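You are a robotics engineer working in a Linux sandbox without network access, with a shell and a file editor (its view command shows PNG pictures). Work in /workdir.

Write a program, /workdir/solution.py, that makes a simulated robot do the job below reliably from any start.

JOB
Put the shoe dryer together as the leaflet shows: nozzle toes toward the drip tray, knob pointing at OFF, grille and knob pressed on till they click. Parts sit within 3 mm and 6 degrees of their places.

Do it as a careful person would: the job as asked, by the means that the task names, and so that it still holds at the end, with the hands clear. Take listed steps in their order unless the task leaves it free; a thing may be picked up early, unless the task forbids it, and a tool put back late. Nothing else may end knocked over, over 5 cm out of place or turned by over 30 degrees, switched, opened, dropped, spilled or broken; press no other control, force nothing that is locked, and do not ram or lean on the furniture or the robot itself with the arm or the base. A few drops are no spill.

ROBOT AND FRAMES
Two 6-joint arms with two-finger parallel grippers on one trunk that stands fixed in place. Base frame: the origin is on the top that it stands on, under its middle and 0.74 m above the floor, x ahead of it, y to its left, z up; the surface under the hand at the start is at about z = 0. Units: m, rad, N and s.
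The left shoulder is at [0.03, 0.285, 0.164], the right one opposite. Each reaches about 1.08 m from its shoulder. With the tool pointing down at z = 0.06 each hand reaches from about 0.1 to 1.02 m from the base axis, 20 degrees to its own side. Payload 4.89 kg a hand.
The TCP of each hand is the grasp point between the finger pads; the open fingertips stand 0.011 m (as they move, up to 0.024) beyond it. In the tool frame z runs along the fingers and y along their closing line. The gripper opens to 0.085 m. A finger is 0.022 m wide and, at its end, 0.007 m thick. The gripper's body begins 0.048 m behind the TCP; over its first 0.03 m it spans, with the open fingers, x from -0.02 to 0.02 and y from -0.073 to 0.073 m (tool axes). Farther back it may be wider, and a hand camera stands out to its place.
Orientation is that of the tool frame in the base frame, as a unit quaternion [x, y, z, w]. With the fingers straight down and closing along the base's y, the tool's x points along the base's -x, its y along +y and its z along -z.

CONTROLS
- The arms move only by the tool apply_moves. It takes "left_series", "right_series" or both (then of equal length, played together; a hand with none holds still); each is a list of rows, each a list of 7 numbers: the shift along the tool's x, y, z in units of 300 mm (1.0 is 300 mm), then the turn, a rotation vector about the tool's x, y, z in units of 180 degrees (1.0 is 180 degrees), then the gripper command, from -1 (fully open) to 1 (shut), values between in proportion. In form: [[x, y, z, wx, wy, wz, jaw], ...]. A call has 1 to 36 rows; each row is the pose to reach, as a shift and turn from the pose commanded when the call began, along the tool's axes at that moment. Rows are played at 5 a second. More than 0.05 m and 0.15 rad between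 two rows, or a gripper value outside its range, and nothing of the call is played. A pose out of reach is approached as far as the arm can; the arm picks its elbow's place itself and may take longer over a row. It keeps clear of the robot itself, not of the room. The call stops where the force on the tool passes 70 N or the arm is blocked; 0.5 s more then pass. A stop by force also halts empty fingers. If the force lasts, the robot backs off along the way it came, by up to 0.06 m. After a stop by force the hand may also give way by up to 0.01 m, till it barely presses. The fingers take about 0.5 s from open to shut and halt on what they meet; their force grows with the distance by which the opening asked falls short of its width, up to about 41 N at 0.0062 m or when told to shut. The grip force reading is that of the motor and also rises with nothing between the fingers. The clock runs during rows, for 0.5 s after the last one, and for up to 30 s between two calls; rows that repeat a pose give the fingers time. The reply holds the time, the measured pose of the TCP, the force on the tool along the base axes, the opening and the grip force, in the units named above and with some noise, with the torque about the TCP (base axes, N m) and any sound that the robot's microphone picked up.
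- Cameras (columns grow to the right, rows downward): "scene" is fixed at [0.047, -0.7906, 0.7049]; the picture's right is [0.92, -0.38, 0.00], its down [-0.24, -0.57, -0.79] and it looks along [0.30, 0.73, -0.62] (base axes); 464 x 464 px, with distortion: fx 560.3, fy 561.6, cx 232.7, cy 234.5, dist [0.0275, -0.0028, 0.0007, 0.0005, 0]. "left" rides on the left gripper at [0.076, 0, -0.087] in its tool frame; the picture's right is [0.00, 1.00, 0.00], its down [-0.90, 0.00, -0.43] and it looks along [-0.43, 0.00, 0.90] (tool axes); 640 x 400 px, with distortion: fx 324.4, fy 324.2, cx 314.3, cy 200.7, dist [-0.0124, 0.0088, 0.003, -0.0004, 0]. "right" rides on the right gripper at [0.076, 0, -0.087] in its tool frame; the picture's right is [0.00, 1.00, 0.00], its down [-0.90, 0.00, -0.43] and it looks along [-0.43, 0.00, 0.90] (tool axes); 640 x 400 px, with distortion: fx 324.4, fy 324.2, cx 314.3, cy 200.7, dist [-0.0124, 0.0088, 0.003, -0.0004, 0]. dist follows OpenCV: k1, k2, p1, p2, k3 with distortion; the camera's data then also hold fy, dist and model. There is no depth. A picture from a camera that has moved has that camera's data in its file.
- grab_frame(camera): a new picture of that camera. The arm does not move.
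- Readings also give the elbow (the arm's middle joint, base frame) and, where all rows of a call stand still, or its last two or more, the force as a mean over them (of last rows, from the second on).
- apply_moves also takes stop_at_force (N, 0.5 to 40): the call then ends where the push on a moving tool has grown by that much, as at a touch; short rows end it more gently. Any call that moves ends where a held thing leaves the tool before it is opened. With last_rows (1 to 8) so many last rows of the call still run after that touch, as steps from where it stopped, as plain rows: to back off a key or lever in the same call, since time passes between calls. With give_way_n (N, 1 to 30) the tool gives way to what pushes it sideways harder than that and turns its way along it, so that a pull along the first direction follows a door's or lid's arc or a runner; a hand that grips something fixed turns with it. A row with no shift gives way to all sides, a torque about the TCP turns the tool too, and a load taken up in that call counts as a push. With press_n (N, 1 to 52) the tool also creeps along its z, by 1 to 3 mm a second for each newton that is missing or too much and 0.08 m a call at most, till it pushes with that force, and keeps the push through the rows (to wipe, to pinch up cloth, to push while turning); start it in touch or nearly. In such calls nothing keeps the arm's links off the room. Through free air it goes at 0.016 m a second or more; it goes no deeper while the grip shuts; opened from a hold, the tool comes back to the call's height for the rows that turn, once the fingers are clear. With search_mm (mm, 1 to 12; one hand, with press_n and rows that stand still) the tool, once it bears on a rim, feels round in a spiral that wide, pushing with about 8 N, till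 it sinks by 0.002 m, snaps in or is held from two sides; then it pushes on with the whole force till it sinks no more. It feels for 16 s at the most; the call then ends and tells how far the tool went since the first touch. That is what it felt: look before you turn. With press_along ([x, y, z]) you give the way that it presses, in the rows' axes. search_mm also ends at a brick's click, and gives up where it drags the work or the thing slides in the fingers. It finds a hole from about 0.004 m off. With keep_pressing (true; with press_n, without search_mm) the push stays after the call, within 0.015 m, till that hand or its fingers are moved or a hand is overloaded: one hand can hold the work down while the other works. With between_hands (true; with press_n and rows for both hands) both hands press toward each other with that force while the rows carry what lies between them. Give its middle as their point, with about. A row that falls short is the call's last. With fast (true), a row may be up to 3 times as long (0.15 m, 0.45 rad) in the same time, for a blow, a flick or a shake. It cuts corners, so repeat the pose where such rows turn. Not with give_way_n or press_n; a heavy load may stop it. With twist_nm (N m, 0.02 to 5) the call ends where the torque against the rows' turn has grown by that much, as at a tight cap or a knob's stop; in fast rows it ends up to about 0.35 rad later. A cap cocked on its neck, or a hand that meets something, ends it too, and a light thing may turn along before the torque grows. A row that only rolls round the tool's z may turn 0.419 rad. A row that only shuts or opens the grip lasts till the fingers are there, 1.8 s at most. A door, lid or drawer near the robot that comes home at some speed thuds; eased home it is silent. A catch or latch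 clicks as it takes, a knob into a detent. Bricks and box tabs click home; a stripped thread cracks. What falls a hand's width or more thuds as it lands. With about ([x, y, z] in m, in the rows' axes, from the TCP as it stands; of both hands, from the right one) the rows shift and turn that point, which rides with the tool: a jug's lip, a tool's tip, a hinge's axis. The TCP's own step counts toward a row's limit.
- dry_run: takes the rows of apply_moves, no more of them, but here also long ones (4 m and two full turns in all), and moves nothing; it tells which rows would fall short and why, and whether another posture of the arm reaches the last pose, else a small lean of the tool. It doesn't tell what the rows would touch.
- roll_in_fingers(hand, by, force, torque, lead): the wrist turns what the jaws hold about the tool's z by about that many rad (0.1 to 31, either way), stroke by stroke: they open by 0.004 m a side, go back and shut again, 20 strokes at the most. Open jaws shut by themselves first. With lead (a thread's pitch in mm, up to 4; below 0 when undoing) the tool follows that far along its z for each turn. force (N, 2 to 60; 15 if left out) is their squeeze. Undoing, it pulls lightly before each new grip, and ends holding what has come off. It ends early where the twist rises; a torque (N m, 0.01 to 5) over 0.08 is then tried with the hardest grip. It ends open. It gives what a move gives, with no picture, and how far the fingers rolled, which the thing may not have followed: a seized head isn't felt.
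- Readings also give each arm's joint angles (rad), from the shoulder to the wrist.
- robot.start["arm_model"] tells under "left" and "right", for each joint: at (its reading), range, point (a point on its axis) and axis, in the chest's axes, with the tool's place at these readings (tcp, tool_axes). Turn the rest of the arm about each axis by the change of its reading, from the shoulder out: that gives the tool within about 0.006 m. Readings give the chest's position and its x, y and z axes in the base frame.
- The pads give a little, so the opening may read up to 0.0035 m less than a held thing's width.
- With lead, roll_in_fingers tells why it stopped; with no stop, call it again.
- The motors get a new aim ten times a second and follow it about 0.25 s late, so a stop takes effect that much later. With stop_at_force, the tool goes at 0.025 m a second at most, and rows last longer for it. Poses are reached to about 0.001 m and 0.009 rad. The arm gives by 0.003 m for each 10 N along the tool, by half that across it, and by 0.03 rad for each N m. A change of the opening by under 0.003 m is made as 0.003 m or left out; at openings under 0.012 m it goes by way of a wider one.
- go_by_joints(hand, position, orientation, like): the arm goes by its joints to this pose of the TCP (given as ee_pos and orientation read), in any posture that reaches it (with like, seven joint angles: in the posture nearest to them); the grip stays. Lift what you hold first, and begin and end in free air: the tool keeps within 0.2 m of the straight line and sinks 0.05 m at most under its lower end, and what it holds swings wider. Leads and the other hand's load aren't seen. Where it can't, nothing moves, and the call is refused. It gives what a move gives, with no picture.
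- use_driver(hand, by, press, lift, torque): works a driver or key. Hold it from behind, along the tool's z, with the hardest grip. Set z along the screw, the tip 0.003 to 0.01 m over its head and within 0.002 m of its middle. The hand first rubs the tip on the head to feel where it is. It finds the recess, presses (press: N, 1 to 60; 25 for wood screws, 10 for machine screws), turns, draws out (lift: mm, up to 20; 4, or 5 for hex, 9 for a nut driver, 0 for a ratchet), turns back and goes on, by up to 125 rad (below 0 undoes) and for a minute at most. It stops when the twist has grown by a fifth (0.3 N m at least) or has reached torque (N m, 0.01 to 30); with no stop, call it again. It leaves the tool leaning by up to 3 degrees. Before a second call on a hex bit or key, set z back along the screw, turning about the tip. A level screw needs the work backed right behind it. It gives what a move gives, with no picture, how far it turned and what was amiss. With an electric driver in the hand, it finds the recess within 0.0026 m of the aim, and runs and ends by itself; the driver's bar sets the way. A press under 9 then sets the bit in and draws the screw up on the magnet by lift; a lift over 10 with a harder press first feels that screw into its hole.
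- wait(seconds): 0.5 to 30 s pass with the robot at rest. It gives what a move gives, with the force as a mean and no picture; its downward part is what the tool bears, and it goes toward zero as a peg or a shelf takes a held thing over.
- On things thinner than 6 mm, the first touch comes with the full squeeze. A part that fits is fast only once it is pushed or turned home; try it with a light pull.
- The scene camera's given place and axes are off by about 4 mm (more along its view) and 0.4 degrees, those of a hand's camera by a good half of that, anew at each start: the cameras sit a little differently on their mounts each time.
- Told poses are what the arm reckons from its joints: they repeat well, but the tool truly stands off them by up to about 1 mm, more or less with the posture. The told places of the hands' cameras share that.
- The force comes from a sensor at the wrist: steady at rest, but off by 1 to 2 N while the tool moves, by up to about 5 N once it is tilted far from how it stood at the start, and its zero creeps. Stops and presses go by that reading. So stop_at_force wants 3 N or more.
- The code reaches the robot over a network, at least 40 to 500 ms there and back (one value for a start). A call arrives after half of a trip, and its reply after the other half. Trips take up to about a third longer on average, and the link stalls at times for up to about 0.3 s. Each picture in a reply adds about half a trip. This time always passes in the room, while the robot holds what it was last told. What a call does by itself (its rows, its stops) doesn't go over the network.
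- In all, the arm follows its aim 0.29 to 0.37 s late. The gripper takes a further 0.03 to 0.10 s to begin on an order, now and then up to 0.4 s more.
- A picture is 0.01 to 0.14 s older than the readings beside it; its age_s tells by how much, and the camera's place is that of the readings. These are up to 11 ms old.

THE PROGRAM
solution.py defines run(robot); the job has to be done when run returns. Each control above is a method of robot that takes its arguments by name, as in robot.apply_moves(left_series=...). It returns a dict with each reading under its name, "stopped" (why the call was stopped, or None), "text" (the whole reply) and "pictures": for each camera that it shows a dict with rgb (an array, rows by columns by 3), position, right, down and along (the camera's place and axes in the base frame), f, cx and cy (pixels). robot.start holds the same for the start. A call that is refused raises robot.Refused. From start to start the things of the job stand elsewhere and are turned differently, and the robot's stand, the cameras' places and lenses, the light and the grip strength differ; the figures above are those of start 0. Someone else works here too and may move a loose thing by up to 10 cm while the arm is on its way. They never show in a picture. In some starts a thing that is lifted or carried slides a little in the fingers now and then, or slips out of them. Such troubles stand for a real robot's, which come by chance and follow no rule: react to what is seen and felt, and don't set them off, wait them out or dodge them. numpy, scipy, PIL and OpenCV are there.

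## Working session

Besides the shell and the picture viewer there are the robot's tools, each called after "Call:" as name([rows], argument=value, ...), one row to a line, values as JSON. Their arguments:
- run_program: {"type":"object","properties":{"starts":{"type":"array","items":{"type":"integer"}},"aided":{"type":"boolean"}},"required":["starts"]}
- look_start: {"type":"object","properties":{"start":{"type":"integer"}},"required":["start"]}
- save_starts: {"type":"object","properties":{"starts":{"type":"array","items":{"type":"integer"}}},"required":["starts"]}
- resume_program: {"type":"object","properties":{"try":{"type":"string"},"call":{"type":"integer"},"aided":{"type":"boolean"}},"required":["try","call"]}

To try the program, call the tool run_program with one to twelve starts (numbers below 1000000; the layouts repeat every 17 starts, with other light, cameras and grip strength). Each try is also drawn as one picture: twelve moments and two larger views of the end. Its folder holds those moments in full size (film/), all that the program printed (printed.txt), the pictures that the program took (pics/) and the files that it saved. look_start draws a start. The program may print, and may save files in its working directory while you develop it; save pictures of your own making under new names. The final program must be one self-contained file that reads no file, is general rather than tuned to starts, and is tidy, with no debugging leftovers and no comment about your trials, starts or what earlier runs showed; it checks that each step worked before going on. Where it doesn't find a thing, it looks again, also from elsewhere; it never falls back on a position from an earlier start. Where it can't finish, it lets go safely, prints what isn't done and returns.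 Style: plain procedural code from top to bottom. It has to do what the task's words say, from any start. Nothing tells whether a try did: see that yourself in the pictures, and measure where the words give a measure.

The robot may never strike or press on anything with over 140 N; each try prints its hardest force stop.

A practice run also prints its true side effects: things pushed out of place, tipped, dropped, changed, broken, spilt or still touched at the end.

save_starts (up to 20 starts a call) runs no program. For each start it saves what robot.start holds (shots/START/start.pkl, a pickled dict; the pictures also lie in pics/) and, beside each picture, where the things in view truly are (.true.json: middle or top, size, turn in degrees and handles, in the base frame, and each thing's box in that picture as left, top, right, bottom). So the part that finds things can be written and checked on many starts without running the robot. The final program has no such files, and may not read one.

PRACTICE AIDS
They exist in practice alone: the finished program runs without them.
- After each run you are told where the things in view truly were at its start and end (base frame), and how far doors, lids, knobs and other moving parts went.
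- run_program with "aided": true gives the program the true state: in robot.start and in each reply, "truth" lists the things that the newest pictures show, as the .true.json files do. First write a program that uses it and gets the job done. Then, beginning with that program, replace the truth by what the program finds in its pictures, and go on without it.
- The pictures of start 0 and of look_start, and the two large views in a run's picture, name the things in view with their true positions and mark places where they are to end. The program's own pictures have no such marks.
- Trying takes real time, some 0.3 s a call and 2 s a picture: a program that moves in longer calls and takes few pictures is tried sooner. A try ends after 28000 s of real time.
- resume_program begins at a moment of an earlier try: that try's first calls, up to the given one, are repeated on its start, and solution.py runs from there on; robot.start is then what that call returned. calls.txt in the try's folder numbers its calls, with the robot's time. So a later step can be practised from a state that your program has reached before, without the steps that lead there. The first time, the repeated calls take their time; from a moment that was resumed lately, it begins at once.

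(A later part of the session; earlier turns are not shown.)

View /workdir/pics/a.png

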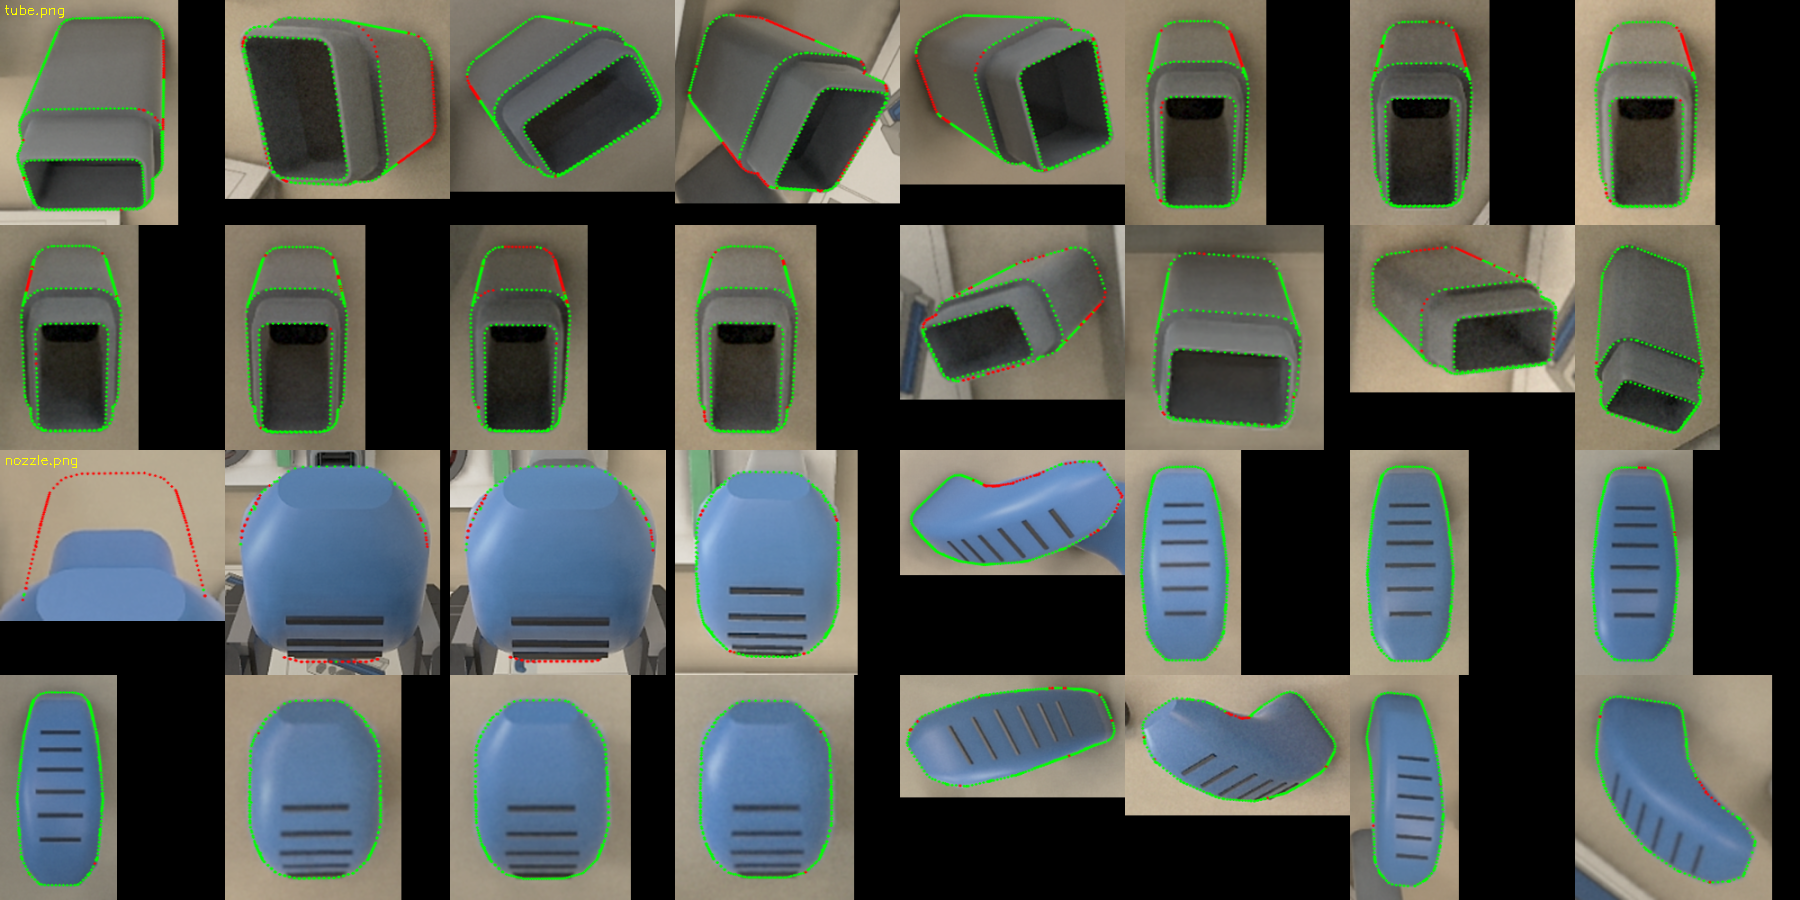

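```bash
cd /workdir; ls; ls dev; cat dev/p1_arm.py
```

```text
dev
lay.py
pics
runs
shots
solution.py
start0
cache.pkl
dsheet.py
geo.py
kin0.py
m_body.py
m_body2.py
m_cal.py
m_fing.py
m_parts.py
mk_cache.py
p1_arm.py
p2_fit.py
sheet.py
t1.py
t_plan.py
vlib.py
x_base.py
x_collect.py
x_insert.py
x_insert2.py
x_small.py
xlib.py
"""Assembles the shoe dryer as its leaflet shows.

The hand cameras find the table's walls, the leaflet, the dryer body and the loose parts by
fitting shape models to the pictures. Each part is then gripped by whichever arm gets at it,
measured in the fingers, lined up with its place, pushed home by feel and checked by sight.
Lengths are in metres. A pose is a 4 x 4 matrix, in the base frame unless it is said otherwise.
"""
import cv2
import numpy as np
from scipy.spatial.transform import Rotation

HANDS = ("left", "right")
OTHER = {"left": "right", "right": "left"}
MIRROR = {"left": np.array([1.0, 1.0, 1.0]), "right": np.array([1.0, -1.0, 1.0])}
UP = np.array([0.0, 0.0, 1.0])
FULL_OPEN = 0.085

state = {}


class Trouble(Exception):
    """A step did not go as it should."""


# ---------------------------------------------------------------- poses

def shift(x=0.0, y=0.0, z=0.0):
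    pose = np.eye(4)
    pose[:3, 3] = x, y, z
    return pose


def turn(axis, degrees):
    pose = np.eye(4)
    pose[:3, :3] = Rotation.from_euler(axis, degrees, degrees=True).as_matrix()
    return pose


def inverse(pose):
    return np.linalg.inv(pose)


def carry(pose, points):
    return np.asarray(points) @ pose[:3, :3].T + pose[:3, 3]


def nudged(pose, step):
    """The pose shifted by step[:3] and turned about its own origin by the rotation vector step[3:]."""
    new = pose.copy()
    new[:3, :3] = Rotation.from_rotvec(step[3:]).as_matrix() @ pose[:3, :3]
    new[:3, 3] += step[:3]
    return new


def difference(pose, reference):
    """The step with which nudged() takes the reference to the pose."""
    spin = Rotation.from_matrix(pose[:3, :3] @ reference[:3, :3].T).as_rotvec()
    return np.r_[pose[:3, 3] - reference[:3, 3], spin]


def heading(pose):
    return np.degrees(np.arctan2(pose[1, 0], pose[0, 0]))


def unit(vectors):
    return vectors / np.maximum(np.linalg.norm(vectors, axis=-1, keepdims=True), 1e-12)


DOWN = turn("y", 180)


# ---------------------------------------------------------------- the arms

ARM_ROOT = np.array([0.06, 0.42, 0.164])
UPPER_ARM, FOREARM, SIDE_STEP, WRIST, HAND_LENGTH = 0.425, 0.392, 0.134, 0.1, 0.242
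JOINT_LOW = np.array([-2.9, -1.6, 0.15, -1.1, 0.35, -3.0])
JOINT_HIGH = np.array([2.9, 1.9, 2.82, 4.7, 2.79, 3.0])
LINK_RADII = np.repeat([0.068, 0.051, 0.068, 0.045, 0.048], [3, 8, 4, 8, 10])
SHOULDER_BALLS, FOREARM_BALLS, WRIST_BALLS = slice(0, 11), slice(15, 21), slice(23, 33)


def arm_shape(hand, joints):
    """Tool poses, and the middles of the balls that wrap the links, for rows of joint angles."""
    q = np.atleast_2d(joints)
    zero = np.zeros(len(q))
    ahead = np.stack([np.cos(q[:, 0]), -np.sin(q[:, 0]), zero], 1)
    aside = np.stack([np.sin(q[:, 0]), np.cos(q[:, 0]), zero], 1)
    pitch = q[:, 1] + q[:, 2] - q[:, 3]

    def way(angle):
        return np.sin(angle)[:, None] * ahead + np.cos(angle)[:, None] * UP

    def along(origin, direction, lengths):
        return origin[:, None] + direction[:, None] * np.array(lengths)[:, None]

    upper, fore, neck = way(q[:, 1]), way(q[:, 1] + q[:, 2]), way(pitch + np.pi / 2)
    axes = np.stack([ahead, aside, zero[:, None] + UP], 2)
    axes = axes @ Rotation.from_euler("YXZ", np.c_[pitch, q[:, 4] - np.pi / 2, q[:, 5]]).as_matrix() @ DOWN[:3, :3]
    root = zero[:, None] + ARM_ROOT
    elbow = root + UPPER_ARM * upper
    wrist = elbow + FOREARM * fore
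    head = wrist - SIDE_STEP * aside + WRIST * neck
    balls = np.concatenate([
        along(root, -aside, [0.08, 0.12, 0.155]),
        along(root - 0.138 * aside, upper, np.linspace(0.06, 0.365, 8)),
        along(elbow, -aside, [0.015, 0.06, 0.11, 0.155]),
        along(elbow - 0.007 * aside, fore, np.linspace(0.06, 0.35, 8)),
        along(wrist, aside, [0.018, -0.03, -0.075]),
        along(wrist - SIDE_STEP * aside, neck, [-0.025, 0.015, 0.055]),
        along(head, axes[:, :, 2], [-0.025, 0.015, 0.055, 0.095])], 1)
    mirror = MIRROR[hand]
    tools = np.tile(np.eye(4), (len(q), 1, 1))
    tools[:, :3, :3] = axes * mirror * mirror[:, None]
    tools[:, :3, 3] = (head + HAND_LENGTH * axes[:, :, 2]) * mirror
    return tools, balls * mirror


def joints_for(hand, tools):
    """Joint angles, elbow up, for tool poses; a row is NaN where its pose is out of reach."""
    tools = np.asarray(tools).reshape(-1, 4, 4)
    mirror = MIRROR[hand]
    axes = tools[:, :3, :3] * mirror * mirror[:, None]
    head = tools[:, :3, 3] * mirror - HAND_LENGTH * axes[:, :, 2] - ARM_ROOT
    radius = np.hypot(head[:, 0], head[:, 1])
    with np.errstate(invalid="ignore"):
        pan = np.arctan2(head[:, 1], head[:, 0]) + np.arcsin(SIDE_STEP / np.maximum(radius, SIDE_STEP))
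        local = Rotation.from_euler("z", -pan[:, None]).as_matrix() @ axes @ DOWN[:3, :3]
        pitch = np.arctan2(local[:, 0, 2], local[:, 2, 2])
        lean = -np.arcsin(np.clip(local[:, 1, 2], -1, 1))
        roll = np.arctan2(local[:, 1, 0], local[:, 1, 1])
        out = np.sqrt(radius ** 2 - SIDE_STEP ** 2) - WRIST * np.cos(pitch)
        high = head[:, 2] + WRIST * np.sin(pitch)
        elbow = np.arccos((out ** 2 + high ** 2 - UPPER_ARM ** 2 - FOREARM ** 2) / (2 * UPPER_ARM * FOREARM))
        lift = np.arctan2(out, high) - np.arctan2(FOREARM * np.sin(elbow), UPPER_ARM + FOREARM * np.cos(elbow))
    q = np.stack([-pan, lift, elbow, lift + elbow - pitch, lean + np.pi / 2, roll], 1)
    q[~(np.all((q > JOINT_LOW) & (q < JOINT_HIGH), 1) & (radius > 0.17))] = np.nan
    return q


def tip_reach(opening):
    """How far the fingertips stand beyond the TCP at this opening."""
    return np.sqrt(0.05715 ** 2 - (opening / 2 - 0.0049) ** 2) - 0.032


def hand_balls(opening):
    """Balls (x, y, z, radius) that wrap the gripper and its camera, in the tool frame."""
    half, tip = opening / 2, tip_reach(opening)
    balls = [(0, 0, -0.125, 0.043), (0, 0, -0.098, 0.042), (0.055, 0, -0.113, 0.016)]
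    for side in (1, -1):
        balls += [(0.084, 0.008 * side, -0.099, 0.026), (0, 0.016 * side, -0.068, 0.021),
                  (-0.044, 0.011 * side, -0.088, 0.018), (-0.044, 0.011 * side, -0.115, 0.018),
                  (0, side * (0.04 + 0.28 * half), -0.088, 0.021), (0, side * (0.025 + 0.7 * half), -0.064, 0.02)]
        for x in (-0.0072, 0.0, 0.0072):
            balls += [(x, side * (half + 0.0037), tip - back, 0.0039) for back in (0.0039, 0.011, 0.022)]
        for x in (-0.004, 0.004):
            balls += [(x, side * (half + 0.009), tip - back, 0.006) for back in (0.012, 0.022, 0.033)]
            balls += [(2.5 * x, side * (half + out), tip - 0.05, 0.01) for out in (0.007, 0.022)]
    return np.array(balls)


def joints_now(hand):
    return np.delete(np.array(state["reading"][hand + "_joint angles"], float), 2)


def tool_now(hand):
    pose = shift(*state["reading"][hand + "_ee_pos"])
    pose[:3, :3] = Rotation.from_quat(state["reading"][hand + "_orientation"]).as_matrix()
    return pose


def opening_now(hand):
    return float(np.clip(state["reading"][hand + "_grip_width"], 0, FULL_OPEN))


def whole_arm(hand, joints=None):
    """All balls (x, y, z, radius) of an arm and its hand."""
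    tools, links = arm_shape(hand, joints_now(hand) if joints is None else joints)
    grip = hand_balls(opening_now(hand))
    grip = grip[grip[:, 3] > 0.005]
    return np.r_[np.c_[links[0], LINK_RADII], np.c_[carry(tools[0], grip[:, :3]), grip[:, 3]]]


# ---------------------------------------------------------------- keeping clear

def block(pose, half_x, half_y, low, high, rounding=0.0, berth=0.0):
    """An obstacle: a prism with rounded corners, and the extra berth that it is given."""
    return pose @ shift(z=(low + high) / 2), np.array([half_x, half_y, (high - low) / 2]), rounding, berth


FIXTURES = [block(shift(), 0.052, 0.052, 0, 0.09, 0.052, 0.006),
            block(shift(-0.02), 0.095, 0.026, 0.085, 0.12, 0.01, 0.006),
            block(shift(z=0.1) @ turn("y", -15), 0.026, 0.026, 0, 1.0, 0.026, 0.012)]
FIXTURES += [block(shift(0.06, y), radius, radius, 0, top, radius, 0.006)
             for y in (0.42, -0.42) for radius, top in ((0.076, 0.05), (0.064, 0.228))]
OWN_FOOT = {"left": (3, 4), "right": (5, 6)}


def block_distance(obstacle, points):
    pose, half, rounding, berth = obstacle
    over = np.abs((points - pose[:3, 3]) @ pose[:3, :3]) - half
    flat = over[..., :2] + rounding
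    flat = np.linalg.norm(np.maximum(flat, 0), axis=-1) + np.minimum(flat.max(-1), 0) - rounding
    high = over[..., 2]
    return np.hypot(np.maximum(flat, 0), np.maximum(high, 0)) + np.minimum(np.maximum(flat, high), 0) - berth


def ball_distance(points, radii, balls):
    """For each row of points, the least gap between their balls and the given ones."""
    square = (points ** 2).sum(-1)[..., None] + (balls[..., None, :, :3] ** 2).sum(-1)
    square = square - 2 * points @ np.swapaxes(balls[..., :3], -1, -2)
    return (np.sqrt(np.maximum(square, 0)) - radii[:, None] - balls[..., None, :, 3]).min((-1, -2))


def clearance(hand, joints, obstacles, opening, load=None, other_arm=None):
    """For each row of joint angles, the least room that the arm, the hand and its load have to spare."""
    joints = np.atleast_2d(joints)
    room = np.full(len(joints), -1.0)
    valid = ~np.isnan(joints).any(1)
    if not valid.any():
        return room
    tools, links = arm_shape(hand, joints[valid])
    grip = hand_balls(opening)
    grip[:, 3] += np.where(grip[:, 3] > 0.012, 0.003, 0.0)
    bare = len(LINK_RADII) + len(grip)
    if load is not None:
        grip = np.r_[grip, load]
    points = np.concatenate([links, grip[:, :3] @ np.swapaxes(tools[:, :3, :3], 1, 2) + tools[:, None, :3, 3]], 1)
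    radii = np.r_[LINK_RADII + 0.006, grip[:, 3]]
    gaps = np.minimum(state["far wall"] - points[..., 0], state["left wall"] - points[..., 1]) - 0.004
    gaps = np.minimum(gaps, points[..., 1] + 0.95)
    gaps[:, :bare] = np.minimum(gaps[:, :bare], points[:, :bare, 2] + 0.002)
    for index, obstacle in enumerate(FIXTURES + obstacles):
        pose, half = obstacle[:2]
        near = ((points - pose[:3, 3]) ** 2).sum(-1) < (np.linalg.norm(half) + radii + 0.06) ** 2
        near[:, :WRIST_BALLS.start if index in OWN_FOOT[hand] else 4] = False
        if near.any():
            gaps[near] = np.minimum(gaps[near], block_distance(obstacle, points[near]))
    gaps -= radii
    least = gaps.min(1)
    own = np.concatenate([links, np.broadcast_to(LINK_RADII[:, None], links.shape[:2] + (1,))], 2)
    coarse = np.flatnonzero((radii > 0.005) | (np.arange(len(radii)) >= bare))
    for first, balls in ((WRIST_BALLS.start, SHOULDER_BALLS), (WRIST_BALLS.stop, FOREARM_BALLS)):
        outer = coarse[coarse >= first]
        least = np.minimum(least, ball_distance(points[:, outer], radii[outer], own[:, balls]) - 0.008)
    if other_arm is not None:
        least = np.minimum(least, ball_distance(points[:, coarse], radii[coarse], other_arm) - 0.012)
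    room[valid] = least
    return room


def joint_line(start, end):
    steps = np.abs(end - start) @ [0.7, 0.7, 0.5, 0.35, 0.3, 0.14] / 0.02
    return np.linspace(start, end, int(steps) + 2)


def tool_line(start, end, step=0.02):
    """Tool poses along the straight way between two poses, both ends included."""
    gap = difference(end, start)
    count = int(max(np.linalg.norm(gap[:3]), 0.3 * np.linalg.norm(gap[3:])) / step) + 1
    return np.array([nudged(start, gap * k / count) for k in range(count + 1)])


def find_path(hand, start, goal, room_at, berth=0.015, tries=150):
    """Corners of a free way in joint space, or None. It keeps the berth, except close to tight ends."""
    ends = np.array([start, goal])
    end_room = np.minimum(room_at(ends), berth) - 0.002
    if end_room[1] < -0.003:
        return None

    def free(a, b):
        line = joint_line(a, b)
        away = np.abs(line[:, None] - ends) @ [0.7, 0.7, 0.5, 0.35, 0.3, 0.14]
        needed = np.minimum((end_room + 0.1 * np.maximum(away - 0.03, 0)).min(1), berth)
        heads = arm_shape(hand, line)[1][:, -4, :2] * MIRROR[hand][:2] - ARM_ROOT[:2]
        if np.linalg.norm(heads, axis=1).min() < 0.16:
            return False
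        return all((room_at(line[k::3]) >= needed[k::3]).all() for k in range(min(3, len(line))))

    if free(start, goal):
        return [start, goal]
    tools = arm_shape(hand, ends)[0]
    trees = [[(start, None)], [(goal, None)]]
    random = np.random.default_rng(0)
    for attempt in range(tries):
        if attempt < 8:
            via = joints_for(hand, shift(z=0.06 * (attempt // 2 + 1)) @ tools[attempt % 2])[0]
        else:
            mix = random.uniform()
            via = mix * start + (1 - mix) * goal
            jog = random.normal(size=6) * [0.1, 0.1, 0.08, 0.15, 0.15, 0.3] * random.choice([0.5, 1.0, 1.8])
            via = joints_for(hand, nudged(arm_shape(hand, via)[0][0], jog + [0, 0, 0.06, 0, 0, 0]))[0]
        if room_at(via)[0] < 0.5 * berth:
            continue
        joined = []
        for tree in trees:
            order = np.argsort([np.abs(node - via) @ [3, 3, 2, 1, 1, 0.5] for node, _ in tree])
            parent = next((k for k in order[:2] if free(tree[k][0], via)), None)
            if parent is not None:
                tree.append((via, parent))
                joined.append(tree)
        if len(joined) == 2:
            halves = []
            for tree in trees:
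                halves.append([tree[-1]])
                while halves[-1][-1][1] is not None:
                    halves[-1].append(tree[halves[-1][-1][1]])
            corners = [node for node, _ in halves[0][::-1] + halves[1][1:]]
            path, at = [start], 0
            while at < len(corners) - 1:
                at = next(k for k in range(len(corners) - 1, at, -1) if k == at + 1 or free(corners[at], corners[k]))
                path.append(corners[at])
            return path
    return None


# ---------------------------------------------------------------- moving

def play(hand, poses, origin=None, **options):
    """Moves the tool through the poses, taken as steps from the origin (the measured pose if none is given)."""
    origin = tool_now(hand) if origin is None else origin
    for first in range(0, len(poses), 36):
        rows = []
        for pose in poses[first:first + 36]:
            step = inverse(origin) @ pose
            spin = Rotation.from_matrix(step[:3, :3]).as_rotvec()
            rows.append([*map(float, step[:3, 3] / 0.3), *map(float, spin / np.pi), state["jaw"][hand]])
        state["reading"] = state["robot"].apply_moves(**{hand + "_series": rows}, **options)
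        if state["reading"]["stopped"]:
            break
        origin = poses[first + len(rows) - 1]
    return state["reading"]["stopped"]


def glide(hand, goal, step=0.035, **options):
    """Moves the tool straight to the goal; tells why it stopped short, if it did."""
    poses = list(tool_line(tool_now(hand), goal, step)[1:])
    return play(hand, poses + ([] if options else poses[-1:]), **options)


def follow(hand, path):
    """Moves the arm along a way in joint space."""
    poses = []
    for start, end in zip(path, path[1:]):
        line = np.linspace(start, end, 60)
        tools = arm_shape(hand, line)[0]
        shifts = np.linalg.norm(np.diff(tools[:, :3, 3], axis=0), axis=1) / 0.04
        spins = Rotation.from_matrix(tools[1:, :3, :3] @ np.swapaxes(tools[:-1, :3, :3], 1, 2)).magnitude() / 0.135
        swings = np.abs(np.diff(line, axis=0)).max(1) / 0.16
        rows = np.r_[0, np.cumsum(np.max([shifts, spins, swings], 0) + 1e-9)]
        marks = np.interp(np.linspace(0, rows[-1], int(rows[-1]) + 2)[1:], rows, np.linspace(0, 1, 60))
        poses += list(arm_shape(hand, start + np.r_[marks, 1.0][:, None] * (end - start))[0])
    stopped = play(hand, poses, arm_shape(hand, path[0])[0][0])
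    if stopped:
        raise Trouble(f"the {hand} arm was stopped on its way: {stopped}")
    if np.linalg.norm(tool_now(hand)[:3, 3] - poses[-1][:3, 3]) > 0.01:
        raise Trouble(f"the {hand} arm fell short of its aim")


def set_jaws(hand, opening):
    state["jaw"][hand] = float(np.clip(1 - 2 * opening / FULL_OPEN, -1, 1))
    play(hand, [tool_now(hand)] * 2)


def model_joints(hand):
    """The joint angles at which the arm model gives the measured tool pose."""
    joints = joints_for(hand, tool_now(hand))[0]
    return joints if np.abs(joints - joints_now(hand)).max() < 0.05 else joints_now(hand)
```

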